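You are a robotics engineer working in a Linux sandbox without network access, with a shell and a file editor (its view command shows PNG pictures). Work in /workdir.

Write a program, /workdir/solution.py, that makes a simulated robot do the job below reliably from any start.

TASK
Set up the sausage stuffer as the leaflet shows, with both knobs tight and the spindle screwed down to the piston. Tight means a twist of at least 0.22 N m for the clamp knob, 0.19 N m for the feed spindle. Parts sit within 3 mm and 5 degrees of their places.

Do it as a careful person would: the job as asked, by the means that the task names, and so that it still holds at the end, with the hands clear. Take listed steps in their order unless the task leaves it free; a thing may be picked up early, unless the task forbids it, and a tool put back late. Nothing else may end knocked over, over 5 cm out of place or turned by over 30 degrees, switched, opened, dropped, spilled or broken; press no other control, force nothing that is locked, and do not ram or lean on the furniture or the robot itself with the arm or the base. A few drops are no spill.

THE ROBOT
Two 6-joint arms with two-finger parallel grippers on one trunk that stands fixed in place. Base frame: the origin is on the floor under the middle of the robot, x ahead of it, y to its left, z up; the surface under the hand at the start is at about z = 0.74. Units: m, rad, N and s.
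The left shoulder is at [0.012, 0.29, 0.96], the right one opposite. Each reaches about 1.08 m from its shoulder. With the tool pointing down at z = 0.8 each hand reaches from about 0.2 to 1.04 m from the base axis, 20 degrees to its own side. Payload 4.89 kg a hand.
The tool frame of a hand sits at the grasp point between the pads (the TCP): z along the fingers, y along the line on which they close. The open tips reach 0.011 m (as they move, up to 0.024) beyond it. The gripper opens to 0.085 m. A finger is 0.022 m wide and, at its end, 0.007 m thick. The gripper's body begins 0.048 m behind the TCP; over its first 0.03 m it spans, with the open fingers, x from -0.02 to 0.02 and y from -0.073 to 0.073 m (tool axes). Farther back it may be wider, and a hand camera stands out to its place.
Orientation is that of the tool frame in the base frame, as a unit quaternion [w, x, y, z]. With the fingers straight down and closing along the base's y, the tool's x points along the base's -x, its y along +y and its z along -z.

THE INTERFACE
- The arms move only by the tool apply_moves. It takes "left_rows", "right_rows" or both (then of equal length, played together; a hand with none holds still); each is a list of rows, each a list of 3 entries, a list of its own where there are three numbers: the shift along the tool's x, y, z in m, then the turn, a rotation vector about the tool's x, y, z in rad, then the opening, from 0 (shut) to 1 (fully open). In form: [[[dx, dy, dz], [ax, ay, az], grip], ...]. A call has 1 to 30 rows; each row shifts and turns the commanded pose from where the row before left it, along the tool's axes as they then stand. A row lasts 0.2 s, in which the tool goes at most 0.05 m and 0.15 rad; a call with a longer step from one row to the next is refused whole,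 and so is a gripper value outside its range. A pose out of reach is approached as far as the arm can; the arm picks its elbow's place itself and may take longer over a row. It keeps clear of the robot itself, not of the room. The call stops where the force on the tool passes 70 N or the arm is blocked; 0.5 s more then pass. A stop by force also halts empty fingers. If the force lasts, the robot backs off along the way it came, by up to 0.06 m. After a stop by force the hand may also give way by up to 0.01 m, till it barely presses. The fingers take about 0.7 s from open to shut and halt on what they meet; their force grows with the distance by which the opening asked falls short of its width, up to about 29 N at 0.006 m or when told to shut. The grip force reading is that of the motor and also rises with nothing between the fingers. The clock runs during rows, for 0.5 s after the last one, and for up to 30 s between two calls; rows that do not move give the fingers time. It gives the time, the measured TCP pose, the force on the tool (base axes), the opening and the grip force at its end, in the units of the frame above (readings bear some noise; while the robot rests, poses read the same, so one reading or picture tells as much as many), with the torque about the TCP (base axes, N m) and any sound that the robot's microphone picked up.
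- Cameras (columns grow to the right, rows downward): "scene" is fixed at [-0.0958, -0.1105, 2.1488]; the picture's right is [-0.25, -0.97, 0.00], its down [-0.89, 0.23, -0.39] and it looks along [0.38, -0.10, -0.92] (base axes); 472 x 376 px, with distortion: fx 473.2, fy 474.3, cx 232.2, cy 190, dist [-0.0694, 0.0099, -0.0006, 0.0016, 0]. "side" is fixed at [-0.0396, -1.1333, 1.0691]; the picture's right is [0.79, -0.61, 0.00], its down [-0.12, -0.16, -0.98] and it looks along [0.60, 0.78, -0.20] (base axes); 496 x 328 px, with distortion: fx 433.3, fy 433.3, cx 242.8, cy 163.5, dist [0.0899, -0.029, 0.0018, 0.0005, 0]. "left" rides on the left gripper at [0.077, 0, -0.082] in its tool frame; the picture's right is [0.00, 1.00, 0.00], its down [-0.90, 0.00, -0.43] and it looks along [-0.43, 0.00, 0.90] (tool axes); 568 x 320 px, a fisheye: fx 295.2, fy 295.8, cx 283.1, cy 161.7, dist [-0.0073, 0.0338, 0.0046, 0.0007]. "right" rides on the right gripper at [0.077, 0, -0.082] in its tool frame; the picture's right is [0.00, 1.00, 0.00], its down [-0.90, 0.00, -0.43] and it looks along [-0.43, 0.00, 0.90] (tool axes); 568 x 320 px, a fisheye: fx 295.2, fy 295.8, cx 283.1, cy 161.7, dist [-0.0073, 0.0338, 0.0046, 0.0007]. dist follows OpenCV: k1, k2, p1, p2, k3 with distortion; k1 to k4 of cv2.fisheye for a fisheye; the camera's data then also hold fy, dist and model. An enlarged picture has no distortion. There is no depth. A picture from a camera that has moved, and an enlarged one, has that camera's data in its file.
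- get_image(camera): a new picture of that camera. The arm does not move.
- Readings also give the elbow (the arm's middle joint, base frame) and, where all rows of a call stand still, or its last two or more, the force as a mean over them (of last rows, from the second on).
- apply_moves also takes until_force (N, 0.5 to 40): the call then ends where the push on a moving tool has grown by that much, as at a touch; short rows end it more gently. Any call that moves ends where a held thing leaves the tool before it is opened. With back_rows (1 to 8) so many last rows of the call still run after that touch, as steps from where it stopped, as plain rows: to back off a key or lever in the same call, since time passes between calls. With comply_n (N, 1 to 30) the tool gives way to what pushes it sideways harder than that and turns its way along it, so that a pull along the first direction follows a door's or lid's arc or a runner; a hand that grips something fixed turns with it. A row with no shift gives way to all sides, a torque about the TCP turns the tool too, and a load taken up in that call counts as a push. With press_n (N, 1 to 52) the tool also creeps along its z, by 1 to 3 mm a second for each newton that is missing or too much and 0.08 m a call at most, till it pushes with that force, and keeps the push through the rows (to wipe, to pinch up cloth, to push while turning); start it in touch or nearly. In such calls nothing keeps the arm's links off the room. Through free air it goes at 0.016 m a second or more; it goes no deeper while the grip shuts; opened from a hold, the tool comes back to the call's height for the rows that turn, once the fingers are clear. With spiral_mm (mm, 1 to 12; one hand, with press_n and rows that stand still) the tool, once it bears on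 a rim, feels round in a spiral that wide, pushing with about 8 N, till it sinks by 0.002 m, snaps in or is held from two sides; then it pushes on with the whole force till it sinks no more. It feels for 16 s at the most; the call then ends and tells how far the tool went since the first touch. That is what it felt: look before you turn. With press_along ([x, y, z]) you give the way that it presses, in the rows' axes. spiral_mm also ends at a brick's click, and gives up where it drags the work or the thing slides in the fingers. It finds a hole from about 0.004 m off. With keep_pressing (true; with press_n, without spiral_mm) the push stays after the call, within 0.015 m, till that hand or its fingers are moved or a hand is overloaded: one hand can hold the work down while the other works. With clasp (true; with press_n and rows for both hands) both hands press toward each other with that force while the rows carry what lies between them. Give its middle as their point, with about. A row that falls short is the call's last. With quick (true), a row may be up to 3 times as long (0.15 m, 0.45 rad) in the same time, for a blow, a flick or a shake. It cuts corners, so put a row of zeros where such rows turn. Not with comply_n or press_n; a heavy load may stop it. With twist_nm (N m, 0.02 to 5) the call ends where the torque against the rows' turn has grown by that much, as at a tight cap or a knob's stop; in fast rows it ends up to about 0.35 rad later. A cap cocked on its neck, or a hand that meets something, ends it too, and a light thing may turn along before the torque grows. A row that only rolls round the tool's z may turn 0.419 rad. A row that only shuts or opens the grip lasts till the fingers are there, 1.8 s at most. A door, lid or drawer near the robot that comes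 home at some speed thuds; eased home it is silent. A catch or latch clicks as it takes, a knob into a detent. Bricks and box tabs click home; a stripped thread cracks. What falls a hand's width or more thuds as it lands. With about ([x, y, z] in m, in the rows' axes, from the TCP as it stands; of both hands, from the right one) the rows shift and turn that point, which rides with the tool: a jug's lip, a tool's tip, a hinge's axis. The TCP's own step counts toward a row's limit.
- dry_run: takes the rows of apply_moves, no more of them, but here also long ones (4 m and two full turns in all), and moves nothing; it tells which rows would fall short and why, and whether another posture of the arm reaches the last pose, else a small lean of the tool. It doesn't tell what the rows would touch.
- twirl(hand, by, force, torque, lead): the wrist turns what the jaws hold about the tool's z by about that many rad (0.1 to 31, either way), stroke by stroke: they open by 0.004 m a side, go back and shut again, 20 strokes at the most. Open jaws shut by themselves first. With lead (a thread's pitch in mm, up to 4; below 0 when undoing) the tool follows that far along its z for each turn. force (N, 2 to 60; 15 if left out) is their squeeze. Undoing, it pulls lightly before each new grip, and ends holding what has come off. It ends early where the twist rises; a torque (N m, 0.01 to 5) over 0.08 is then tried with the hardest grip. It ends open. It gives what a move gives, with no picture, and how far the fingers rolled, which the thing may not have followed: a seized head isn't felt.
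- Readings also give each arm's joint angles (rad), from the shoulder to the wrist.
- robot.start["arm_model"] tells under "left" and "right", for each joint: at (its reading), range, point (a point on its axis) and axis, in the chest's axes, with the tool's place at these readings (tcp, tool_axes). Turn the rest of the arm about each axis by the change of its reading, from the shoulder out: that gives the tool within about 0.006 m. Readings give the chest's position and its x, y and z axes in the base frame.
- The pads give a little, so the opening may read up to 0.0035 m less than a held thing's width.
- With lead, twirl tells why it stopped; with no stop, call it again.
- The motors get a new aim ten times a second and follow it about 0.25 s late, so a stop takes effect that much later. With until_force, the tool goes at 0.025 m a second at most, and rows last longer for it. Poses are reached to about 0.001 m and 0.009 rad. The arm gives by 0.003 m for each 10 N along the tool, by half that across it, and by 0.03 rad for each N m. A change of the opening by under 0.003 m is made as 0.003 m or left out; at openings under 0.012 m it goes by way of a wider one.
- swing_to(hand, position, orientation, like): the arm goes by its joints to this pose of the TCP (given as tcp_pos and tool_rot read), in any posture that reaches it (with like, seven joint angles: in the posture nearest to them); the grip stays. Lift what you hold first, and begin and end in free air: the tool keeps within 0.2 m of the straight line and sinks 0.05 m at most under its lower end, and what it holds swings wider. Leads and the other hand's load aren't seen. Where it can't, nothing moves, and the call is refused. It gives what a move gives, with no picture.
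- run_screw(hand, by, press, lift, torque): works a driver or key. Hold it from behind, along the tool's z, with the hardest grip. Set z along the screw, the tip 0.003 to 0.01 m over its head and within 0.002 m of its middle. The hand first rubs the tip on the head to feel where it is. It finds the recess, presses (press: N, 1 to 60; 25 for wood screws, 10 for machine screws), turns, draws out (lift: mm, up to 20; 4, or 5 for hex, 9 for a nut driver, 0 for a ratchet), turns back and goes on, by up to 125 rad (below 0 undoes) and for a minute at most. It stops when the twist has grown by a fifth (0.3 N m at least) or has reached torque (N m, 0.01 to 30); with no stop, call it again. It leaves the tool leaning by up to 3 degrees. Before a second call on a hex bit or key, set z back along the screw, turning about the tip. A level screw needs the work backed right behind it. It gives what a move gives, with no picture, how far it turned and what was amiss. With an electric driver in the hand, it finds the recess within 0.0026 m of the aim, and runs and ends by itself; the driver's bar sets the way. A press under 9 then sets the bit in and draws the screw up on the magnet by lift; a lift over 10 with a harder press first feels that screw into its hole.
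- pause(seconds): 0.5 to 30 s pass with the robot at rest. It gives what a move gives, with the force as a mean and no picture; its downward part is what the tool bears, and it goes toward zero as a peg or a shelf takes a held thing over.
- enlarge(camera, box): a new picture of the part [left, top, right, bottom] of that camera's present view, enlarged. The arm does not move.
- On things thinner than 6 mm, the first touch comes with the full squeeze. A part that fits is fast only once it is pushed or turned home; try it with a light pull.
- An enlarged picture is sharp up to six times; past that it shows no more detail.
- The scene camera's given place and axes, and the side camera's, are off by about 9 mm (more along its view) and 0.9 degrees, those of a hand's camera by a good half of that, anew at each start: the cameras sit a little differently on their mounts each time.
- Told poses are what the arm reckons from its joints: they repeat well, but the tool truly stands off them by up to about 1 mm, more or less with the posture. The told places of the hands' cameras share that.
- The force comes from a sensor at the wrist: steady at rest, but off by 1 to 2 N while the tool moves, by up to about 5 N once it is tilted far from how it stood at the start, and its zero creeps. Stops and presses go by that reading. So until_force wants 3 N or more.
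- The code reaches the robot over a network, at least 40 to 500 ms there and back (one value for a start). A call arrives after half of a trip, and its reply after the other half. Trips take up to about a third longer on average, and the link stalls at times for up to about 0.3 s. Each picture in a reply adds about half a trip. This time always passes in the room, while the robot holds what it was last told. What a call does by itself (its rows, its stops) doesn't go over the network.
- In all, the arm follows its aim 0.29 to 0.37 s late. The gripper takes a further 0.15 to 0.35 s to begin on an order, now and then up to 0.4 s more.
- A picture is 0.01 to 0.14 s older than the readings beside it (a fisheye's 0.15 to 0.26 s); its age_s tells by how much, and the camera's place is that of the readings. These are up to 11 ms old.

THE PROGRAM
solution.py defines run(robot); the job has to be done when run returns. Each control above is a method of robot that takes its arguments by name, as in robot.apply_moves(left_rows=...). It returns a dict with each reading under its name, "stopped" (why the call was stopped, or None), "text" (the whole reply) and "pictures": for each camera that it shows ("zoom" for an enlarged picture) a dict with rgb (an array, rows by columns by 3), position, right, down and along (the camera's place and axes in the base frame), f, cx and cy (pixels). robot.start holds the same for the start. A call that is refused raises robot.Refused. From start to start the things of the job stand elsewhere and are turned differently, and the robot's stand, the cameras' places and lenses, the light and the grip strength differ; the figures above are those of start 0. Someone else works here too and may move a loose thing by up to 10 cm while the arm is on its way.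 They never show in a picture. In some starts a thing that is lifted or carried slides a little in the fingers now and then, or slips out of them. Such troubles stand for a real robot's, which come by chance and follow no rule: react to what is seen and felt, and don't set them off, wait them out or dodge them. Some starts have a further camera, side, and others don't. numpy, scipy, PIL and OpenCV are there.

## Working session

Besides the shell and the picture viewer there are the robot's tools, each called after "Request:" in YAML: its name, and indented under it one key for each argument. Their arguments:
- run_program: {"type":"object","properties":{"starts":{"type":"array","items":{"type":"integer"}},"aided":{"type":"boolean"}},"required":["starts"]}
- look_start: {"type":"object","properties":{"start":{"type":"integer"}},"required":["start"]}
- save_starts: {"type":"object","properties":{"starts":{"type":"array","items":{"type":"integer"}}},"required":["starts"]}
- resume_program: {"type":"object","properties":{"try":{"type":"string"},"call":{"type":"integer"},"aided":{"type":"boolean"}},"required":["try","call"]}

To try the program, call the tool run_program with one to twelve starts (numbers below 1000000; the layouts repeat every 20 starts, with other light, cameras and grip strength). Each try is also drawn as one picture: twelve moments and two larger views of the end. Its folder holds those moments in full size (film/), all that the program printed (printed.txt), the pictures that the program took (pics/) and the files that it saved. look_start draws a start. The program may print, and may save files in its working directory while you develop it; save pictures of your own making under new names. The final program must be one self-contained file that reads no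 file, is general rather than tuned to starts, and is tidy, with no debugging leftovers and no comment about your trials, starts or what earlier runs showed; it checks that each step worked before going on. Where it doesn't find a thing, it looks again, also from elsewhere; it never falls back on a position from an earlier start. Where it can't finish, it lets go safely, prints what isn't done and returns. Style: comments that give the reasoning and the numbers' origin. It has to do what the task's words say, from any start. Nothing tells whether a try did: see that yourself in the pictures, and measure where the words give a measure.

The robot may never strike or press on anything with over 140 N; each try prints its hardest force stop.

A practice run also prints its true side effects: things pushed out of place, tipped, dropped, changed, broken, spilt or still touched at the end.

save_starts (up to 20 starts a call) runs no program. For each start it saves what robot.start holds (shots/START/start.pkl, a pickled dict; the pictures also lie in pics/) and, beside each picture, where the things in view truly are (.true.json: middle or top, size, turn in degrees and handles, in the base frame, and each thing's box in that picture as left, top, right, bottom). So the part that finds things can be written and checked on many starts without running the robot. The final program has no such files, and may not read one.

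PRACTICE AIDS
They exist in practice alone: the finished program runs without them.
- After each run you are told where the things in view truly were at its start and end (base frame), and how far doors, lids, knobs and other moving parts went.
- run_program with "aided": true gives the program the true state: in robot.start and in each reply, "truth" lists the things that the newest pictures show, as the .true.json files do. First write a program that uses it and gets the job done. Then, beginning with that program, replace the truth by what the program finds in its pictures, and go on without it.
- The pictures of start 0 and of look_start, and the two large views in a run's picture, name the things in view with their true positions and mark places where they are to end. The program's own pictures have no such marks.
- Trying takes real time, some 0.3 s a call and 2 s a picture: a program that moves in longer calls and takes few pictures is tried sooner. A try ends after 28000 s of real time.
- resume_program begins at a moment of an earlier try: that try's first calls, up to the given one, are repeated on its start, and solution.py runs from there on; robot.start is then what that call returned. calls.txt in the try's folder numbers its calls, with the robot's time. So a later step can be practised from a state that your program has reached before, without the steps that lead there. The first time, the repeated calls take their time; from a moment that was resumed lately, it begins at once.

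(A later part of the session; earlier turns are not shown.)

```bash
cd /workdir && cat src/a_base.py src/b_arm.py src/f_scene.py
```

```text
import functools
import itertools
import math
from collections import namedtuple

import cv2
import numpy as np
from scipy.ndimage import map_coordinates
from scipy.spatial import ConvexHull
from scipy.spatial.transform import Rotation

MM = 1e-3
DEG = math.pi / 180
EX, EY, EZ = np.eye(3)


class Failed(Exception):
    """A try at a step went wrong; the text says how."""


# ----------------------------------------------------------------------------
# Poses (4x4 matrices)
# ----------------------------------------------------------------------------

def unit(v):
    v = np.asarray(v, float)
    return v / np.maximum(np.linalg.norm(v, axis=-1, keepdims=True), 1e-12)


def pose(position=(0, 0, 0), axes=None):
    T = np.eye(4)
    T[:3, 3] = position
    if axes is not None:
        T[:3, :3] = axes
    return T


def shift(x=0.0, y=0.0, z=0.0):
    return pose((x, y, z))


def turn(vector):
    return pose(axes=cv2.Rodrigues(np.asarray(vector, float))[0])


def rotvec(T):
    return Rotation.from_matrix(T[:3, :3]).as_rotvec()


def inv(T):
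    return pose(-T[:3, :3].T @ T[:3, 3], T[:3, :3].T)


def apply(T, points):
    return np.asarray(points, float) @ T[:3, :3].T + T[:3, 3]


def moved(T, vector):
    """T shifted along the base's axes."""
    return pose(vector) @ T


def upright(position, yaw=0.0):
    return pose(position) @ turn(EZ * yaw)


def yaw_of(T):
    return math.atan2(T[1, 0], T[0, 0])


def frame_from(position, z, x):
    """The pose with this z axis whose x axis is as near to x as can be."""
    z = unit(z)
    y = unit(np.cross(z, x))
    return pose(position, np.column_stack([np.cross(y, z), y, z]))


def tool_down(position, yaw):
    """Fingers straight down; yaw is the bearing of the side that carries the camera."""
    return frame_from(position, -EZ, (math.cos(yaw), math.sin(yaw), 0))


def angle_between(a, b):
    return math.acos(np.clip(unit(a) @ unit(b), -1, 1))


def swing(a, b):
    """Rotation vector of the shortest turn from direction a to direction b."""
    return unit(np.cross(a, b)) * angle_between(a, b)


def wrap(angle, period=2 * math.pi):
    return (angle + period / 2) % period - period / 2


def gap_between(A, B):
    """Distance and angle between two poses."""
    return np.linalg.norm(A[:3, 3] - B[:3, 3]), np.linalg.norm(rotvec(inv(A) @ B))


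# ----------------------------------------------------------------------------
# Arms
# ----------------------------------------------------------------------------

MAX_GAP = 0.085
ROW_TURN = 0.14         # rad a row; the interface allows 0.15
ROW_ROLL = 0.40         # rad a row about the tool's z alone; it allows 0.419
JOINT_MARGIN = 0.02     # rad kept from the ends of the joints' ranges


class Kinematics:
    """The arm's joints, from robot.start["arm_model"], to tell beforehand what is in reach."""

    def __init__(self, model, chest):
        self.used = [i for i, (low, high) in enumerate(model["range"]) if high > low]
        self.at = np.array(model["at"])[self.used]
        self.low, self.high = (np.array(model["range"])[self.used] + (JOINT_MARGIN, -JOINT_MARGIN)).T
        self.points = apply(chest, np.array(model["point"])[self.used])
        self.axes = unit(np.array(model["axis"])[self.used]) @ chest[:3, :3].T
        x, _, z = np.array(model["tool_axes"])
        self.tool = chest @ frame_from(model["tcp"], z, x)

    def roll(self, q):
        """The last joint's angle, counted about the tool's z (one arm's readings are mirrored)."""
        return q[5] * np.sign(self.axes[5] @ self.tool[:3, 2])

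    def forward(self, q):
        """The tool's pose, and a point and the direction of each joint's axis."""
        T, points, axes = np.eye(4), [], []
        for point, axis, angle in zip(self.points, self.axes, q - self.at):
            points.append(T[:3, :3] @ point + T[:3, 3])
            axes.append(T[:3, :3] @ axis)
            step = turn(axis * angle)
            step[:3, 3] = point - step[:3, :3] @ point
            T = T @ step
        return T @ self.tool, np.array(points), np.array(axes)

    def solve(self, goal, q):
        """Joint angles near q that reach the goal, or None."""
        q = np.array(q, float)
        for _ in range(30):
            T, points, axes = self.forward(q)
            miss = np.r_[goal[:3, 3] - T[:3, 3], cv2.Rodrigues(goal[:3, :3] @ T[:3, :3].T)[0].ravel()]
            if np.abs(miss).max() < 1e-3:
                return q
            J = np.vstack([np.cross(axes, T[:3, 3] - points).T, axes.T])
            step = np.linalg.solve(J.T @ J + 1e-4 * np.eye(6), J.T @ miss)
            q += step / max(1.0, np.abs(step).max() / 0.5)
        return None

    def allowed(self, q):
        """Inside the ranges, with the elbow bent and the wrist's axes well apart."""
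        return q is not None and (q > self.low).all() and (q < self.high).all() and q[2] > 0.12 and abs(math.sin(q[4])) > 0.3

    def posture(self, goal):
        """Joint angles at the goal, in the same posture as at the start; None if it is out of reach."""
        q = self.at
        for T in between(self.tool, goal, roll_between(self.tool, goal), (0.35, 0.7, 1)):
            found = self.solve(T, q)
            q = q if found is None else found
        if found is not None:
            found[5] = wrap(found[5])
        return found if self.allowed(found) else None

    def follow(self, poses, q):
        """Joint angles at the end of a path, or None if some pose of it is out of reach."""
        for T in poses:
            q = self.solve(T, q)
            if not self.allowed(q):
                return None
        return q


def between(A, B, roll, fractions):
    """Poses on the straight way from A to B: the tool's z swings the short way while the tool rolls by `roll`."""
    lean = swing(A[:3, 2], B[:3, 2])
    return [pose(A[:3, 3] + s * (B[:3, 3] - A[:3, 3]), (turn(lean * s) @ A @ turn(EZ * roll * s))[:3, :3])
            for s in fractions]


def roll_between(A, B):
    return yaw_of(inv(turn(swing(A[:3, 2], B[:3, 2])) @ A) @ B)


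class Arm:
    def __init__(self, robot, side):
        start = robot.start
        self.robot, self.side = robot, side
        chest = pose(start["chest position"], np.array(start["chest axes"]).T)
        self.joints = Kinematics(start["arm_model"][side], chest)
        self.grip = 1.0
        self.read(start)

    def read(self, reply):
        def value(name):
            return np.array(reply[f"{self.side}_{name}"], float)

        self.T = pose(value("tcp_pos"), Rotation.from_quat(np.roll(value("tool_rot"), -1)).as_matrix())
        self.q = value("joint angles")[self.joints.used]
        self.force = value("mean force" if f"{self.side}_mean force" in reply else "contact_force")
        self.torque = value("torque")
        self.gap = float(value("finger_gap"))
        self.stopped = reply.get("stopped")
        self.aim = self.T       # the commanded pose, as far as it is known
        self.reply = reply
        return reply

    @property
    def position(self):
        return self.T[:3, 3].copy()

    @property
    def roll(self):
        return self.joints.roll(self.q)

    def route(self, start, goal, q):
        """The roll with which a straight move reaches the goal, and the joints there; None if none does."""
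        short = roll_between(start, goal)
        for roll in (short, short - math.copysign(2 * math.pi, short)):
            span = max(gap_between(start, goal)[0] / 0.15, angle_between(start[:3, 2], goal[:3, 2]) / 0.4, abs(roll) / 1.5)
            end = self.joints.follow(between(start, goal, roll, np.linspace(0, 1, int(span) + 2)[1:]), q)
            if end is not None:
                return roll, end
        return None

    def path(self, goals, speed=0.04):
        """One pose a row on straight legs through the goals, each begun and ended gently; None if out of reach."""
        poses, start, q = [], self.aim, self.q
        for goal in goals:
            route = self.route(start, goal, q)
            if route is None:
                return None
            roll, q = route
            angle = math.hypot(roll, angle_between(start[:3, 2], goal[:3, 2]))
            count = math.ceil(max(gap_between(start, goal)[0] / speed, angle / ROW_TURN))
            steps = np.r_[1 / 3, 2 / 3, np.ones(count - 1), 2 / 3, 1 / 3] if count > 1 else np.ones(1)
            poses += between(start, goal, roll, np.cumsum(steps) / steps.sum())
            start = goal
        return poses

    def row(self, step=np.eye(4)):
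        return [[float(v) for v in step[:3, 3]], [float(v) for v in rotvec(step)], float(self.grip)]

    def rows_through(self, poses):
        return [self.row(inv(A) @ B) for A, B in zip([self.aim] + poses, poses)]

    def confirms(self, poses):
        """Whether the robot, which also knows its body and its other arm, can follow these poses."""
        rows = self.rows_through(poses[::-math.ceil(len(poses) / 30)][::-1])
        try:
            return "fall short" not in self.robot.dry_run(**{f"{self.side}_rows": rows})["text"]
        except self.robot.Refused:
            return False

    def play(self, rows, **options):
        """Runs rows, 30 to a call, until one call is stopped."""
        for first in range(0, len(rows), 30):
            before = aim = self.aim
            for step, angle, _ in rows[first:first + 30]:
                aim = aim @ pose(step) @ turn(angle)
            self.read(self.robot.apply_moves(**{f"{self.side}_rows": rows[first:first + 30]}, **options))
            if self.stopped:
                break
            # The joints stick up to 1 mm from their aim. After a short move the sum of the rows therefore tells
            # the commanded pose better than the reading does, which then counts for a third.
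            miss = inv(aim) @ self.T
            if gap_between(before, aim)[0] < 0.06 and gap_between(aim, self.T)[0] < 0.002:
                self.aim = aim @ pose(miss[:3, 3] / 3) @ turn(rotvec(miss) / 3)

    def move(self, *goals, speed=0.04, rest=1, **options):
        """Straight moves at `speed` m a row, then a rest of some rows."""
        poses = self.path(goals, speed)
        if poses is None:
            raise Failed(f"the {self.side} hand cannot reach {np.round(goals[-1][:3, 3], 3)}")
        self.play(self.rows_through(poses) + [self.row()] * rest, **options)

    def settle(self, goal, point, tolerance=0.35 * MM):
        """Moves to the goal, and hops there anew until a point of the tool (its own axes) is right, seen from above."""
        self.move(goal, speed=0.01, rest=2)
        for _ in range(4):
            if np.linalg.norm((apply(self.T, point) - apply(goal, point))[:2]) < tolerance:
                break
            self.move(moved(goal, 0.004 * EZ), goal, speed=0.004, rest=2)

    def aim_gap(self, gap):
        """Sets the opening for the rows to come; 0 is the full grip."""
        self.grip = float(np.clip(gap / MAX_GAP, 0, 1))

    def set_gap(self, gap):
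        self.aim_gap(gap)
        self.play([self.row()] * 3)


# ----------------------------------------------------------------------------
# The things on the table, and the hands among them
# ----------------------------------------------------------------------------

def cloud(shape, step):
    """Points on and just under the surface of a shape, about `step` m apart."""
    points = []
    for solid in shape:
        low, high = solid.corners.min(0), solid.corners.max(0)
        grid = np.stack(np.meshgrid(*(np.linspace(a, b, int((b - a) / step) + 2) for a, b in zip(low, high))), -1).reshape(-1, 3)
        depth = solid.distance(grid)
        points += [solid.corners[::1 + len(solid.corners) // 40], grid[(depth < 1e-6) & (depth > -step / 2)]]
    return np.vstack(points)


@functools.lru_cache(None)
def hand_shape(gap_mm):
    """The gripper's solids without the camera, and points on all of it."""
    solids = [box(*sides) for sides in hand_boxes(gap_mm * MM)]
    return solids[:-1], np.vstack([cloud([solid], solid.radius / 3.5) for solid in solids])


class Thing:
    def __init__(self, kind, T=None):
        self.kind, self.shape, self.T = kind, SHAPES[kind], T
        self.points = cloud(self.shape, 0.012)
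        self.centre = (self.points.min(0) + self.points.max(0)) / 2
        self.radius = np.linalg.norm(self.points - self.centre, axis=1).max()

    @property
    def middle(self):
        return apply(self.T, self.centre)

    def clearance(self, points, cap):
        """The least distance of the points from the thing, or `cap` if that is less."""
        points = apply(inv(self.T), points[np.linalg.norm(points - self.middle, axis=1) < self.radius + cap])
        for solid in self.shape:
            near = points[np.linalg.norm(points - solid.middle, axis=1) < solid.radius + cap]
            cap = min(cap, solid.distance(near).min(initial=cap))
        return cap


class Hand(Arm):
    """An arm with its camera and what it holds. `things` are all things whose places are known."""

    def __init__(self, robot, side, things):
        super().__init__(robot, side)
        self.things = things
        self.lens = robot.start["pictures"][side]
        self.mount = inv(self.T) @ camera_pose(self.lens)
        self.fix, self.table_colour = np.eye(4), np.ones(3)
        self.held, self.hold, self.width = None, None, 0.0     # the thing in the fingers, its pose in the tool's axes

    def play(self, rows, **options):
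        """Runs rows, and makes sure that the load is still there and that only a wanted touch has stopped them."""
        super().play(rows, **options)
        if self.held and self.gap < 0.5 * self.width:
            thing, self.held = self.held, None
            thing.T = moved(thing.T, (apply(self.T @ self.hold, thing.centre) - thing.middle) * (1, 1, 0))
            raise Failed(f"the {thing.kind} slipped out of the {self.side} hand")
        if self.stopped and not options:
            raise Failed(f"the {self.side} hand was stopped: {self.stopped}")

    def others(self, ignore=()):
        return [thing for thing in self.things if thing.T is not None and thing is not self.held and thing not in ignore]

    def hiders(self, wanted):
        """What may stand between the camera and the wanted thing."""
        shapes = [(thing.shape, thing.T) for thing in self.others([wanted])
                  if thing.kind != "board" and np.linalg.norm(thing.middle - self.position) < thing.radius + 0.15]
        return shapes + ([(self.held.shape, self.T @ self.hold)] if self.held not in (None, wanted) else [])

    def picture(self, box):
        return self.robot.enlarge(camera=self.side, box=[int(v) for v in box])["pictures"]["zoom"]

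    def view(self, picture):
        # The picture's axes have one digit more than the tool's quaternion. Its told place, though, wanders by 1 mm
        # against the tool's, so the camera is placed from the tool.
        self.T = pose(self.position, (camera_pose(picture) @ inv(self.mount))[:3, :3])
        fingers = hand_shape(round(self.gap / MM))[0], self.T
        return View(picture, self.T @ self.mount, self.fix, [fingers], self.table_colour)

    def shoot(self, centre, radius, wanted=None):
        """An enlarged picture that takes in a ball, as far as the lens does."""
        ray = apply(inv(self.T @ self.mount @ self.fix), centre)
        pixels = lens_pixels(self.lens, ray + radius * unit(np.cross(ray, [EX, -EX, EY, -EY])))
        size = np.array(self.lens["rgb"].shape[1::-1])
        view = self.view(self.picture([*np.clip(pixels.min(0), 0, size - 60), *np.clip(pixels.max(0), 60, size)]))
        view.hiders += self.hiders(wanted) if wanted else []
        return view

    def clearance(self, poses, gap, ignore=(), cap=0.03, loaded=False):
        """How near the hand, and its load if `loaded`, comes to the things at these poses."""
        points = hand_shape(round(gap / MM))[1]
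        if loaded and self.held:
            points = np.vstack([points, apply(self.hold, self.held.points)])
        points = np.vstack([apply(T, points) for T in poses])
        return min([cap] + [thing.clearance(points, cap) for thing in self.others(ignore)])

    def way_to(self, goal):
        """A path up, across and down, at the lowest height that leaves 20 mm to everything; None if there is none.

        Nothing on the table overhangs the hand, so the upright legs are clear wherever their lower ends are.
        """
        low, gap = min(self.T[2, 3], goal[2, 3]), max(self.gap, self.grip * MAX_GAP * (not self.held))
        for height in np.arange(low, 1.26, 0.02):
            corners = [moved(T, EZ * max(0, height - T[2, 3])) for T in (self.T, goal)]
            route = self.route(self.T, corners[0], self.q)
            route = route and self.route(*corners, route[1])
            if route:
                across = between(*corners, route[0], np.linspace(0, 1, 3 + int(gap_between(*corners)[0] / 0.02 + abs(route[0]) / 0.2)))
                if self.clearance(across, gap, loaded=True) > 0.02:
                    poses = self.path([T for T, end in zip(corners, (self.T, goal)) if T[2, 3] > end[2, 3] + MM] + [goal])
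                    if poses and self.confirms(poses):
                        return poses
        return None

    def travel(self, *goals):
        """Goes to the first of the goals to which there is a way."""
        for goal in goals:
            poses = self.joints.posture(goal) is not None and self.way_to(goal)
            if poses:
                self.play(self.rows_through(poses) + [self.row()] * 2)
                return goal
        raise Failed(f"the {self.side} hand finds no way to {np.round(goals[0][:3, 3], 3)}")

    def take(self, thing, grasp):
        """Comes down the last 0.04 m by feel, and grips."""
        goal = thing.T @ grasp.local
        self.aim_gap(grasp.width + FINGER_ROOM)
        self.move(goal @ shift(z=-0.04), rest=4)
        self.move(goal, speed=0.005, until_force=6)
        if gap_between(self.T, goal)[0] > 0.003:
            self.move(self.T @ shift(z=-0.04), speed=0.02)
            raise Failed(f"the fingers met something on their way to the {thing.kind}")
        self.set_gap(0)
        if abs(self.gap - grasp.width) > min(0.004, 0.6 * grasp.width):
            self.set_gap(grasp.width + FINGER_ROOM)
            self.move(self.T @ shift(z=-0.04), speed=0.02)
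            raise Failed(f"the fingers missed the {thing.kind}")
        self.held, self.hold, self.width = thing, inv(self.T) @ thing.T, grasp.width
        if thing.kind in ("horn", "spindle"):
            # The flat pads turn a round shaft square to the line on which they close.
            axis = self.hold[:3, 2]
            self.hold = turn(swing(axis, axis * (1, 0, 1))) @ self.hold

    def measure_hold(self):
        """Fits the held part in the tool's axes: the pads leave it free only to slide and turn between them."""
        thing = self.held
        view = self.shoot(apply(self.T @ self.hold, thing.centre), thing.radius + 0.008)
        freedom = np.r_[0.004, 0.002, 0.004, 0.02, 0.1, 0.02]
        if thing.kind in ("horn", "spindle"):
            freedom[3 + np.abs(self.hold[:3, 2]).argmax()] = 0.15
        shape = SPINDLE_FROM_ABOVE if thing.kind == "spindle" and self.hold[2, 2] < -0.8 else thing.shape
        T, share = fit(placed(shape, self.hold), self.T, [view], freedom, 0.004)
        if share > 0.5:
            self.hold = inv(self.T) @ T @ self.hold
        return share

    def let_go(self):
        """Opens a little, notes where the part now is, and draws the fingers straight back."""
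        self.held.T, self.held = self.T @ self.hold, None
        self.set_gap(self.width + 0.012)
        self.move(self.T @ shift(z=-0.045), speed=0.02, rest=0)
```

```bash
cd /workdir && cat src/g_job.py src/h_pick.py
```

```text
# ----------------------------------------------------------------------------
# Looking
# ----------------------------------------------------------------------------

# Two halves of a hand camera's picture above the fingers, and the places (x, y) from which each hand overlooks its
# half of the table. At this height the fingertips are 0.18 m above the leaflet, the tallest thing.
SURVEY_BOXES = ((40, 0, 330, 215), (238, 0, 528, 215))
SURVEY_PLACES = {"right": ((0.72, -0.28), (0.48, -0.28)), "left": ((0.72, 0.26), (0.48, 0.26))}
SURVEY_HEIGHT = 1.2


def table_colour(views):
    """The median colour over the middle of the table, most of which is bare."""
    x, y = np.meshgrid(np.linspace(0.45, 0.95, 50), np.linspace(-0.55, 0.45, 100))
    points = np.column_stack([x.ravel(), y.ravel(), np.full(x.size, TABLE_Z)])
    pixels = [view.project(points) for view in views]
    return np.median(np.vstack([view.colours(p[view.holds(p)][None])[0] for view, p in zip(views, pixels)]), axis=0)


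class Workplace:
    def __init__(self, robot):
        self.robot = robot
        self.things = [Thing(kind) for kind in
                       ("frame", "board", "barrel", "bridge", "piston", "horn", "spindle", "knob", "knob", "leaflet")]
        (self.frame, self.board, self.barrel, self.bridge, self.piston, self.horn, self.spindle,
         *self.knobs, self.leaflet) = self.things
        self.hands = self.left, self.right = [Hand(robot, side, self.things) for side in ("left", "right")]

    def other(self, hand):
        return self.left if hand is self.right else self.right

    def park(self, hand):
        """Out of the other hand's way. The left one stays 0.38 m from the frame, well short of the wall beside it."""
        y = -0.6 if hand is self.right else max(0.28, self.frame.T[1, 3] + 0.38)
        if np.linalg.norm(hand.position - (0.42, y, SURVEY_HEIGHT)) > 0.01:
            hand.travel(tool_down((0.42, y, SURVEY_HEIGHT), math.pi))

    def overview(self):
        """Pictures of the whole table, in colours relative to the table's."""
        views = []
        for hand in self.hands:
            hand.move(tool_down((*hand.position[:2], SURVEY_HEIGHT), math.pi), rest=0)
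        for hand in self.hands:
            taken = []
            for place in SURVEY_PLACES[hand.side]:
                hand.move(tool_down((*place, SURVEY_HEIGHT), math.pi), rest=2)
                taken += [hand.view(hand.picture(box)) for box in SURVEY_BOXES]
            colour = table_colour(taken)
            hand.table_colour = hand.table_colour * colour
            for view in taken:
                view.rgb /= np.float32(colour)
            views += taken
        return views

    def survey(self):
        views = self.overview()
        self.leaflet.T = find_leaflet(views, TABLE_Z)[1]
        for thing in self.things[:-1]:
            self.recognise(thing, views)
        # Whatever lies between the things is table, too.
        self.table = Solid([(*thing.middle[:2] / MM, z) for thing in self.things for z in (-1000, 2000)])

    def recognise(self, thing, views):
        """Takes the best match that is not some other thing (the spindle's hub looks like a knob)."""
        rivals = [other for other in self.things if other is not thing and other.T is not None
                  and other.kind in ("knob", "spindle") and thing.kind == "knob"]
        for _, T in sorted((match for view in views for match in find(thing.kind, view, TABLE_Z)), key=lambda m: -m[0]):
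            if all(other.clearance(apply(T, [thing.centre]), 0.02) > 0.008 for other in rivals):
                thing.T = T
                return True
        return False

    def lookouts(self, hand, point, distance):
        """Poses that aim the tool at a point: upright if that is in reach, else leaning in from the arm's side."""
        outward = unit(np.r_[(point - hand.joints.points[0])[:2], 0])
        poses = []
        for lean in np.array([0, 15, -15, 30]) * DEG:
            z = math.sin(lean) * outward - math.cos(lean) * EZ
            poses += [frame_from(point - distance * z, z, -outward) @ turn(EZ * roll * DEG) for roll in (0, 90, -90)]
        return poses

    def calibrate(self, hand):
        """Finds how the hand's camera truly sits, from four pictures of the frame.

        Between the first three only the last joint turns, so the arm's own errors are the same in all of them.
        The fourth, from 0.1 m aside, shows how the camera is turned about that joint's axis.
        """
        middle = self.frame.T[:3, 3] + 0.02 * EZ
        first = hand.travel(*self.lookouts(hand, middle, 0.29)[::3])
        views = []
        for roll in (0, 115, -115):
            hand.move(first @ turn(EZ * roll * DEG), rest=2)
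            views.append(hand.shoot(middle, 0.16))
        hand.travel(*(hand.T @ shift(y=y) for y in sorted((0.1, -0.1), key=lambda y: apply(hand.T, y * EY)[0])))
        views.append(hand.shoot(middle, 0.16))
        T = fit(self.frame.shape, self.frame.T, views[:1], (0.02, 0.02, 0.01, 0.02, 0.02, 0.1), 0.012)[0]
        T = upright((*T[:2, 3], TABLE_Z), yaw_of(T))
        self.frame.T, share = fit(self.frame.shape, T, views, (0.02, 0.02, 1e-4, 0.002, 0.002, 0.1), 0.015, (0.008,) * 3 + (0.012,) * 3)
        hand.fix = views[0].fix
        return share

    def check(self, hand, thing, reach, earlier=()):
        """Fits a thing in a new picture. Returns all its pictures so far, or none if it is not where it was."""
        view = hand.shoot(thing.middle, thing.radius + 0.025, thing)
        freedom = SEARCH[thing.kind][4]
        T, share = best_fit(thing.kind, variants(thing.kind, thing.T) if thing.kind == "knob" else [thing.T], [view], freedom, reach)
        if share < 0.5:
            return []
        thing.T = T
        if earlier:
            # Pictures from elsewhere tell the distance better, provided that they show the thing at the same place.
            T, joint_share = fit(thing.shape, T, [view, *earlier], freedom, reach)
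            if joint_share > share - 0.15:
                thing.T = T
                return [view, *earlier]
        return [view]

    def locate(self, hand, thing):
        """Fits a thing from 0.16 m above it, after searching for it if it is not where it was."""
        hand.aim_gap(MAX_GAP)
        for _ in range(3):
            hand.travel(*self.lookouts(hand, thing.middle, 0.16))
            views = self.check(hand, thing, 0.012)
            if views and SEARCH[thing.kind][4] is LOOSE:
                # It may lean on something. A quarter turn moves the camera by 0.11 m, which shows its height.
                hand.move(hand.T @ turn(EZ * math.copysign(90 * DEG, -hand.roll)), rest=2)
                views = self.check(hand, thing, 0.008, views)
            if views:
                return views
            self.search(hand, thing)
        raise Failed(f"the {thing.kind} is not clear to see")

    def search(self, hand, thing):
        """Looks for a thing 0.12 m round its last place, and then all over the table."""
        hand.travel(*self.lookouts(hand, thing.middle, 0.3))
        if not self.recognise(thing, [hand.shoot(thing.middle, thing.radius + 0.12)]):
            self.park(hand)
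            if not self.recognise(thing, self.overview()):
                raise Failed(f"the {thing.kind} is nowhere to be seen")


# ----------------------------------------------------------------------------
# Taking parts up and putting them down
# ----------------------------------------------------------------------------

# The tool's pose in the part's axes, the part's width there, and how much less this grasp is liked (in mm of room).
Grasp = namedtuple("Grasp", "local width penalty")
FINGER_ROOM = 0.020     # the fingers come down this much wider than the part


def grasp_at(point, z, x, width, depth, penalty=0.0):
    """Fingers along z whose tips, shut on `width`, reach `depth` past the point (all in mm)."""
    return Grasp(frame_from(np.array(point) * MM + unit(z) * (depth * MM - fingertips(width * MM)), z, x), width * MM, penalty)


def level(degrees):
    return np.array([math.cos(degrees * DEG), math.sin(degrees * DEG), 0])


# The spindle is screwed in by its hub, with the handle between the fingers. Turned by 30 degrees, the handle
# leaves the camera a view of the screw and is about to bear on the pads' edges, which drive it when they slip.
HUB_GRASPS = [grasp_at((0, 0, 108), -EZ, level(a - 30), 30, 21) for a in (0, 180)]


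def grasps(thing):
    if thing.kind == "barrel":
        # Wider than the jaws, so it is pinched by its wall; the tips stay 6 mm above the meat.
        return [grasp_at(41.5 * level(a) + 100 * EZ, -EZ, level(a + side), 4, 22) for a in range(0, 360, 20) for side in (90, -90)]
    if thing.kind == "piston":
        return [grasp_at((0, 0, 32), -EZ, level(a), 26, 14) for a in range(0, 360, 20)]
    if thing.kind == "bridge":
        return [grasp_at((x, 0, 14), -EZ, level(a), 34, 11, abs(x) / 4) for a in (0, 180) for x in (0, -20, 20)]
    if thing.kind == "knob":
        return [grasp_at((0, 0, 20), -EZ, level(a + 22.5), 31.4, 14) for a in range(0, 360, 45)]
    down = -thing.T[2, :3]
    bearing = math.atan2(down[1], down[0]) / DEG
    if thing.kind == "spindle":
        return [grasp_at((0, 0, z), level(bearing), side * EZ, 14, depth, abs(z - 52) / 4 + 7 - depth)
                for z in (52, 44, 36) for side in (1, -1) for depth in (7, 5)]
    # The horn's flange has to stand square in its slot. If the horn lies rolled, the tool leans by that much in
    # all: a share of it now, the rest at the slot.
    square = 90 * round(bearing / 90)
    found = [grasp_at((0, 0, z), level(square + share * (bearing - square)), side * EZ, 18, depth,
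                      abs(z - 45) / 6 + 8 - depth + abs((share - 0.5) * (bearing - square)) / 4 + 12 * (side > 0))
             for z in (45, 35, 65) for side in (1, -1) for depth in (8, 5) for share in (0, 0.5, 1)]
    return [Grasp(g.local @ turn(EZ * a * DEG), g.width, g.penalty + abs(a) / 2) for g in found for a in (0, -8, 8)]


class Picker(Workplace):
    def placings(self, hand, thing, hold, width, targets):
        """The targets at which the hand can set the part down, held so, and let go: the roomiest first.

        The last joint should then be near its middle, or for a screw near its lower end, with a long stroke ahead.
        """
        wrist = -2.6 if thing.kind in ("knob", "spindle") else 0.0
        found = []
        for target in targets:
            T = target @ inv(hold)
            q = hand.joints.posture(T)
            if q is not None and hand.joints.posture(moved(T, 0.06 * EZ)) is not None and T[2, 2] < -0.8:
                ignore = [thing, self.barrel] if thing is self.piston else [thing]
                room = hand.clearance([T], width + 0.012, ignore, cap=0.012)
                if room > 0.002:
                    found.append((room / MM - abs(hand.joints.roll(q) - wrist), target))
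        return [target for _, target in sorted(found, key=lambda item: -item[0])]

    def choose_grasp(self, hand, thing, suits):
        """The grasp with the most room round the fingers that is in reach and suits what comes next."""
        options = []
        for grasp in grasps(thing):
            T = thing.T @ grasp.local
            q = hand.joints.posture(T)
            if q is not None and hand.joints.posture(T @ shift(z=-0.1)) is not None:
                gap = grasp.width + FINGER_ROOM
                room = hand.clearance([T, T @ shift(z=-0.02)], gap, [thing], cap=0.010)
                lowest = apply(T, hand_shape(round(grasp.width / MM))[1])[:, 2].min() - TABLE_Z
                if min(room, lowest) > 0:
                    options.append((room / MM - grasp.penalty - 0.5 * abs(q[5]), grasp))
        return next((grasp for _, grasp in sorted(options, key=lambda item: -item[0]) if suits(hand, grasp)), None)

    def pick(self, hand, thing, suits):
        """Looks from 0.16 m and again from just above the grasp, then takes the part and lifts it 0.05 m."""
        def best_grasp():
            grasp = self.choose_grasp(hand, thing, suits)
            if grasp is None:
                raise Failed(f"the {hand.side} hand finds no hold on the {thing.kind}")
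            return grasp

        views = self.locate(hand, thing)
        hand.travel(thing.T @ best_grasp().local @ shift(z=-0.05))
        if not self.check(hand, thing, 0.004, views):
            self.search(hand, thing)
            raise Failed(f"the {thing.kind} was moved")
        grasp = best_grasp()
        if gap_between(hand.T, thing.T @ grasp.local @ shift(z=-0.05))[1] > 0.1:
            hand.travel(thing.T @ grasp.local @ shift(z=-0.05))
        hand.take(thing, grasp)
        hand.move(moved(hand.T, 0.05 * EZ), speed=0.015, rest=2)

    def fetch(self, thing, suits):
        """Takes a part up with the nearer hand that has a suitable grasp; returns that hand, or None."""
        for hand in self.hands:
            if hand.held is thing:
                return hand
        for hand in sorted(self.hands, key=lambda h: np.linalg.norm(h.joints.points[0] - thing.middle)):
            if self.choose_grasp(hand, thing, suits):
                self.park(self.other(hand))
                self.pick(hand, thing, suits)
                return hand
        return None

    def leads_to(self, thing, targets):
        """A test of whether a hand with some grasp can bring the part to one of the targets."""
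        return lambda hand, grasp: bool(self.placings(hand, thing, inv(grasp.local), grasp.width, targets))

    def free_spots(self, thing, keep_clear):
        """Poses for a thing on bare table, as it lies now: nearest first, but with 45 mm round it if that can be had."""
        others = [other for other in self.things if other is not thing and other.T is not None]
        spots = []
        for x, y in itertools.product(np.arange(0.36, 0.9, 0.03), np.arange(-0.5, 0.5, 0.03)):
            step = np.array([x, y, 0]) - thing.middle * (1, 1, 0)
            if self.table.distance(thing.middle[None] + step)[0] < 0.01:
                points = apply(moved(thing.T, step), thing.points[::3])
                room = min(other.clearance(points, 0.045) for other in others + keep_clear)
                if room > 0.02:
                    spots.append((np.linalg.norm(step) - 10 * room, moved(thing.T, step)))
        return [T for _, T in sorted(spots, key=lambda item: item[0])]

    def set_aside(self, thing, keep_clear=(), good=lambda T: True):
        """Moves a part to a free spot that is `good`."""
        spots = list(itertools.islice(filter(good, self.free_spots(thing, list(keep_clear))), 5))
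        hand = self.fetch(thing, self.leads_to(thing, spots))
        if hand is None:
            raise Failed(f"no hand can move the {thing.kind}")
        self.put_down(hand, spots)

    def put_down(self, hand, spots):
        goal = self.placings(hand, hand.held, hand.hold, hand.width, spots)[0] @ inv(hand.hold)
        hand.travel(moved(goal, 0.025 * EZ))
        hand.move(moved(goal, 0.006 * EZ), speed=0.01, rest=0)
        hand.move(moved(goal, -0.003 * EZ), speed=0.0015, rest=0, until_force=4)
        hand.let_go()
```

```bash
cd /workdir && cat src/i_place.py src/j_screw.py src/k_run.py dev/m_t3.py dev/rec.py
```

```text
# ----------------------------------------------------------------------------
# Putting parts in their places
# ----------------------------------------------------------------------------

def spun(T, count):
    return [T @ turn(EZ * 2 * math.pi * k / count) for k in range(count)]


# Where a part belongs in the frame's axes, with all its equivalent turns; how far above that it first meets its
# counterpart; and the push (N) at which it counts as down. For a screw this is where its thread begins.
Seat = namedtuple("Seat", "poses entry push")
BARREL_FOOT, MEAT_TOP, BRIDGE_TOP = 0.052, 0.124, 0.176
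SEATS = {
    "horn": Seat(spun(frame_from((0, (SLOT_Y + 1.8) * MM, 0.036), -EY, EX), 4), 0.035, 6),
    "barrel": Seat(spun(shift(z=BARREL_FOOT), 18), 0.008, 7),
    "piston": Seat(spun(shift(z=MEAT_TOP), 18), 0.028, 8),
    "bridge": Seat(spun(shift(z=SHOULDER * MM), 2), 0.026, 6),
    "spindle": Seat(spun(shift(z=BRIDGE_TOP - 0.003), 18), 0.004, 4),
}
KNOB_SEATS = [Seat(spun(shift(x=side * POST_X * MM, z=STUD_TOP * MM - 0.0052), 16), 0.0052, 4) for side in (1, -1)]

# Sideways offsets at which a part that does not go in is tried next.
PROBES = [np.zeros(3)] + [r * MM * level(a) for r in (1, 2) for a in (90, 270, 0, 180)]


class Fitter(Picker):
    def sight_frame(self, hand):
        view = hand.shoot(self.frame.middle, 0.13, self.frame)
        T, share = fit(self.frame.shape, self.frame.T, [view], (0.004, 0.004, 0.001, 0.002, 0.002, 0.03), 0.004)
        if share > 0.5:
            self.frame.T = T
        return share

    def make_room_for_horn(self):
        """Sets aside what lies where the horn and the fingers on it have to go."""
        space = Thing("horn space", self.frame.T)
        for thing in (self.barrel, self.piston, self.bridge, self.spindle, *self.knobs):
            if space.clearance(apply(thing.T, thing.points), 0.01) < 0.005:
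                self.set_aside(thing, [space])

    def fetch_for(self, thing, seat):
        """Takes a part up with a hand that reaches its seat; if none reaches both, the other hand brings it nearer."""
        suits = self.leads_to(thing, [self.frame.T @ T for T in seat.poses])

        def in_reach(T):
            return any(self.choose_grasp(hand, Thing(thing.kind, T), suits) for hand in self.hands)

        hand = self.fetch(thing, suits)
        if hand is None:
            self.set_aside(thing, good=in_reach)
            hand = self.fetch(thing, suits)
        if hand is None:
            raise Failed(f"no hand can carry the {thing.kind} to its place")
        return hand

    def meeting(self, giver, hold):
        """Where the spindle can change hands: its pose and the other hand's grasp, or None.

        It leans 45 degrees toward the taker, so each tool leans in from its own side and no wrist comes near the table.
        """
        taker, side = self.other(giver), 1 if giver is self.right else -1
        lean = frame_from((0, 0, 0), (0, side, 1), (0, side, -1)) @ inv(frame_from((0, 0, 0.05), EZ, inv(hold)[:3, 2]))
        spots = [np.array([x, y, TABLE_Z + 0.22]) for x in (0.5, 0.6, 0.7) for y in (-0.24, -0.12, 0, 0.12)]
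        for spot in sorted(spots, key=lambda p: -min(np.linalg.norm(p - self.frame.middle), 0.25) + 0.1 * side * p[1]):
            T = moved(lean, spot)
            if giver.joints.posture(T @ inv(hold)) is not None and giver.clearance([T @ inv(hold)], 0.03, [self.spindle]) >= 0.03:
                for grasp in HUB_GRASPS:
                    if all(taker.joints.posture(T @ grasp.local @ shift(z=z)) is not None for z in (0, -0.1)):
                        return T, grasp
        return None

    def fetch_spindle(self):
        """Lying, the spindle can only be taken by its screw. The other hand then takes it over by the hub."""
        giver = self.fetch(self.spindle, lambda hand, grasp: self.meeting(hand, inv(grasp.local)) is not None)
        if giver is None:
            raise Failed("no hand can take the spindle up")
        if giver.hold[2, 2] < -0.8:
            return giver
        taker = self.other(giver)
        T, grasp = self.meeting(giver, giver.hold)
        giver.travel(T @ inv(giver.hold))
        giver.measure_hold()
        self.spindle.T = giver.T @ giver.hold
        taker.aim_gap(grasp.width + FINGER_ROOM)
        taker.travel(self.spindle.T @ grasp.local @ shift(z=-0.1))
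        taker.take(self.spindle, grasp)
        giver.let_go()
        self.park(giver)
        return taker

    def insert(self, hand, seat):
        """Lowers the held part into its seat by feel. Where it meets a rim it is lifted and tried a little aside."""
        thing = hand.held
        target = inv(self.frame.T) @ self.placings(hand, thing, hand.hold, hand.width, [self.frame.T @ T for T in seat.poses])[0]

        def goal(height, offset=0):
            return self.frame.T @ moved(target, offset + height * EZ) @ inv(hand.hold)

        def height():
            return (inv(self.frame.T) @ hand.T @ hand.hold)[2, 3] - target[2, 3]

        hand.travel(goal(seat.entry + 0.012))
        for offset in PROBES:
            hand.measure_hold()
            self.sight_frame(hand)
            hand.settle(goal(seat.entry + 0.0025, offset), hand.hold[:3, 3])
            hand.move(goal(max(seat.entry - 0.005, 0.002), offset), speed=0.0007, rest=0, until_force=4)
            if not hand.stopped:
                hand.move(goal(-0.005, offset), speed=0.002, rest=0, until_force=seat.push)
            hand.measure_hold()
            if hand.stopped and height() < 0.0015:
                return
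            hand.move(moved(hand.T, (seat.entry + 0.012 - height()) * EZ), speed=0.005, rest=2)
        raise Failed(f"the {thing.kind} does not go into its place")

    def fit_part(self, thing):
        hand = self.fetch_for(thing, SEATS[thing.kind])
        self.insert(hand, SEATS[thing.kind])
        hand.let_go()


# ----------------------------------------------------------------------------
# Screwing
# ----------------------------------------------------------------------------

# The thread's pitch; the turn after which the part offers the same grasp again; how far the fingers rise to pass
# over its handle; the twist (N m) that the task calls tight; and the height of its foot when it is home.
Thread = namedtuple("Thread", "pitch period lift tight home")
THREADS = {"knob": Thread(0.00125, 45 * DEG, 0.0, 0.22, BRIDGE_TOP),
           "spindle": Thread(0.004, 180 * DEG, 0.021, 0.19, MEAT_TOP + 0.032)}
TWIST_MARGIN = 0.14     # N m beyond the task's figure: several times the reading's noise, and short of the pads' slip
ROLL_LIMIT = 2.95       # rad; the last joint ends at 3.05
STIFFNESS = 2700        # N/m along the tool: the arm's 3 N a mm, and the pads


class Screwer(Fitter):
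    def stroke(self, hand, thread, pace):
        """Turns the held screw about its own axis, following its lead, till the wrist is at its end or it is tight."""
        def rows(angle, count):
            return [hand.row(hand.hold @ shift(z=-thread.pitch * angle / (2 * math.pi)) @ turn(-EZ * angle) @ inv(hand.hold))] * count

        peak = 0.0
        while ROLL_LIMIT - hand.roll > 0.1:
            if peak < 0.07:
                count = math.ceil((ROLL_LIMIT - hand.roll) / pace)
                hand.play(rows((ROLL_LIMIT - hand.roll) / count, count) + [hand.row()], twist_nm=0.1)
            else:
                # The twist now grows by about 0.9 N m a rad.
                hand.play(rows(0.06, 1) + [hand.row()] * 2)
            twist_now = hand.torque[2]
            peak = max(peak, twist_now)
            slipped = twist_now < peak - 0.1
            if peak > thread.tight + TWIST_MARGIN * (0.5 if slipped else 1):
                return True
        return False

    def thread_holds(self, hand, hanging):
        """Pulls with about 5 N: a screw whose thread has not taken just comes up."""
        before = hand.T
        hand.move(moved(before, (hand.force[2] - hanging + 5) / STIFFNESS * EZ), rest=3)
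        return hand.force[2] < hanging - 2.5

    def regrip(self, hand, thread, axis):
        """Lets go, turns the wrist back and grips again, square on the thread's axis."""
        thing, hand.held = hand.held, None
        T = hand.T @ hand.hold
        thing.T = upright((*axis[:2], T[2, 3]), yaw_of(T))
        hand.set_gap(hand.width + 0.014)
        back = thread.period * math.floor((hand.roll + ROLL_LIMIT) / thread.period)
        count = math.ceil(back / ROW_ROLL)
        hand.play([hand.row(shift(z=-thread.lift))] + [hand.row(turn(-EZ * back / count))] * count + [hand.row()] * 2)
        if thread.lift:
            self.sight_screw(hand, thing)
        grasp = min(HUB_GRASPS if thing is self.spindle else grasps(thing), key=lambda g: gap_between(hand.T, thing.T @ g.local)[1])
        hand.move(thing.T @ grasp.local, speed=0.01, rest=1)
        hand.set_gap(0)
        hand.held, hand.hold = thing, inv(grasp.local)

    def sight_screw(self, hand, thing):
        """Fits a screw's height and turn; its axis is known."""
        view = hand.shoot(thing.middle, thing.radius + 0.01)
        shape = SPINDLE_FROM_ABOVE if thing is self.spindle else thing.shape
        T, share = fit(shape, thing.T, [view], (0.001, 0.001, 0.002, 0.002, 0.002, 0.2), 0.004)
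        if share > 0.4:
            thing.T = upright((*thing.T[:2, 3], T[2, 3]), yaw_of(T))

    def screw_in(self, hand, seat):
        thing, thread = hand.held, THREADS[hand.held.kind]
        hanging = hand.force[2]
        self.insert(hand, seat)
        axis = (self.frame.T @ seat.poses[0])[:3, 3]
        hand.move(moved(hand.T, -MM * EZ), rest=0)
        self.stroke(hand, thread, ROW_TURN)
        if not self.thread_holds(hand, hanging):
            raise Failed(f"the thread of the {thing.kind} has not taken")
        for _ in range(20):
            self.regrip(hand, thread, axis)
            if self.stroke(hand, thread, ROW_ROLL):
                break
        else:
            raise Failed(f"the {thing.kind} does not come tight")
        hand.let_go()
        if abs(thing.T[2, 3] - self.frame.T[2, 3] - thread.home) > 0.004:
            raise Failed(f"the {thing.kind} is tight before it is home")


# ----------------------------------------------------------------------------
# The job
# ----------------------------------------------------------------------------

class Job(Screwer):
    def attempt(self, step, *arguments):
        for _ in range(4):
            try:
                return step(*arguments)
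            except Failed as failure:
                print(failure)
                last = failure
        raise last

    def fit_knob(self, knob, seat):
        self.screw_in(self.fetch_for(knob, seat), seat)

    def fit_spindle(self):
        self.screw_in(self.fetch_spindle(), SEATS["spindle"])

def run(robot):
    W,_=restore(robot,'/workdir/runs/015_start0/ck_bridge.pkl'); R=REC
    W.fit_knob(W.knobs[0],KNOB_SEATS[0]); R.note(fmt(inv(W.frame.T)@W.knobs[0].T)); checkpoint(W,'knob0')
    W.fit_knob(W.knobs[1],KNOB_SEATS[1]); R.note(fmt(inv(W.frame.T)@W.knobs[1].T)); checkpoint(W,'knob1')
    W.fit_spindle(); R.note(fmt(inv(W.frame.T)@W.spindle.T)); checkpoint(W,'spindle')


# ---- development only ----
import pickle as _pk, sys as _sys, time as _time, os as _os
def fmt(T): return np.round(np.r_[T[:3,3]*1000,rotvec(T)/DEG],2).tolist()
class Rec:
    """Logs all calls to log.txt"""
    def __init__(s, robot, start=None):
        s.r=robot; s.start=start or robot.start; s.Refused=robot.Refused; s.n=0; s.f=open('log.txt','w'); s.truth={}; s.t=0
        s.learn(robot.start)
        global REC; REC=s
    def learn(s,r):
        l=r.get('truth') or []
        for n in {t['name'] for t in l}: s.truth[n]=[t for t in l if t['name']==n]
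    def note(s,*a):
        print('   #',*a,file=s.f,flush=True)
    def __getattr__(s,name):
        fn=getattr(s.r,name)
        def call(**k):
            s.n+=1
            d=' '.join(f"{a}={len(b) if a.endswith('rows') and not isinstance(b,int) else (np.round(b,3).tolist() if isinstance(b,(list,float)) else b)}" for a,b in k.items())
            try: r=fn(**k)
            except Exception as e:
                print(s.n,name,d,'REFUSED',e,file=s.f,flush=True); raise
            side='left' if 'left_rows' in k or k.get('hand')=='left' else 'right'
            o=''
            if 't' in r:
                s.t=r['t']
                o=f"t={r['t']} p={r[side+'_tcp_pos']} F={r.get(side+'_mean force',r[side+'_contact_force'])} M={r[side+'_torque']} gap={r[side+'_finger_gap']} g={r[side+'_grasp_force']} q6={r[side+'_joint angles'][-1]}".replace(', ',',')
            ex=[l for l in r['text'].split('\n') if l and not l.startswith(('left_','right_','t:','chest','left joints allow','right joints allow','every row')) and 'times; it has' not in l]
            if name not in('dry_run','enlarge') or ex: print(s.n,name.replace('apply_moves','mv'),d,o,('STOP '+str(r['stopped'])) if r['stopped'] else '',' | '.join(ex),file=s.f,flush=True)
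            s.learn(r)
            return r
        return call
    def true(s,kind):
        return [t for n,l in s.truth.items() if kind in n for t in l]
_fit=fit; _fitn=[0]
def _overlay(view,shape,T,label):
    im=np.clip(view.rgb*([115,135,150] if view.rgb.max()<20 else 1),0,255).astype(np.uint8).copy()
    p,n,o,off,st=view.edges(shape,T,0.001)
    if len(p):
        for q,a,s in zip(view.project(apply(T,p)),off,st):
            cv2.circle(im,tuple(int(round(x*8)) for x in q),8,(0,255,0) if s>8 and abs(a)<2 else (255,0,255),-1,cv2.LINE_AA,3)
    cv2.putText(im,label,(3,18),0,0.6,(255,255,0),2)
    return im
def fit(shape,T,views,*a,**k):
    T2,share=_fit(shape,T,views,*a,**k)
    f=_sys._getframe(1); names=[]
    while f is not None and len(names)<5: names.append(f.f_code.co_name); f=f.f_back
    if 'find' not in names:
        who=[n for n in names if n not in('<genexpr>','best_fit','<listcomp>')][0]
        REC.note(f'fit {REC.n}',who,round(share,2),'d',fmt(inv(T)@T2))
        _os.makedirs('ov',exist_ok=True)
        cv2.imwrite(f'ov/{REC.n:03d}_{who}.jpg',_overlay(views[0],shape,T2,f'{REC.n} {who} {share:.2f}')[...,::-1])
    return T2,share
def checkpoint(W,name,extra=None):
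    r=REC.pause(seconds=0.5)
    for h in W.hands: h.read(r)
    st=dict(n=REC.n,start=REC.start,T=[t.T for t in W.things],table=W.table.corners/MM,extra=extra,
        hands=[dict(fix=h.fix,table_colour=h.table_colour,grip=h.grip,hold=h.hold,width=h.width,held=W.things.index(h.held) if h.held else None) for h in W.hands])
    _pk.dump(st,open(f'ck_{name}.pkl','wb')); REC.note('CHECKPOINT',name,REC.n); print('ck',name,REC.n)
def restore(robot,path):
    st=_pk.load(open(path,'rb')); R=Rec(robot,st['start']); R.n=st['n']; W=Job(R)
    W.table=Solid(st['table'])
    for t,T in zip(W.things,st['T']): t.T=T
    for h,d in zip(W.hands,st['hands']):
        h.__dict__.update(d); h.held=None if d['held'] is None else W.things[d['held']]; h.read(robot.start)
    return W,st['extra']
_view=Hand.view
def _logged_view(s,picture):
    v=_view(s,picture)
    with open('views.pkl','ab') as f:
        _pk.dump(dict(n=REC.n,key=(tuple(np.round(picture['position'],4)),round(picture['cx'],1),round(picture['cy'],1)),told=v.told,fix=s.fix,tc=s.table_colour,T=s.T,gap=s.gap,hold=s.hold,side=s.side,things=[t.T for t in s.things],truth=dict(REC.truth)),f)
    return v
Hand.view=_logged_view
```

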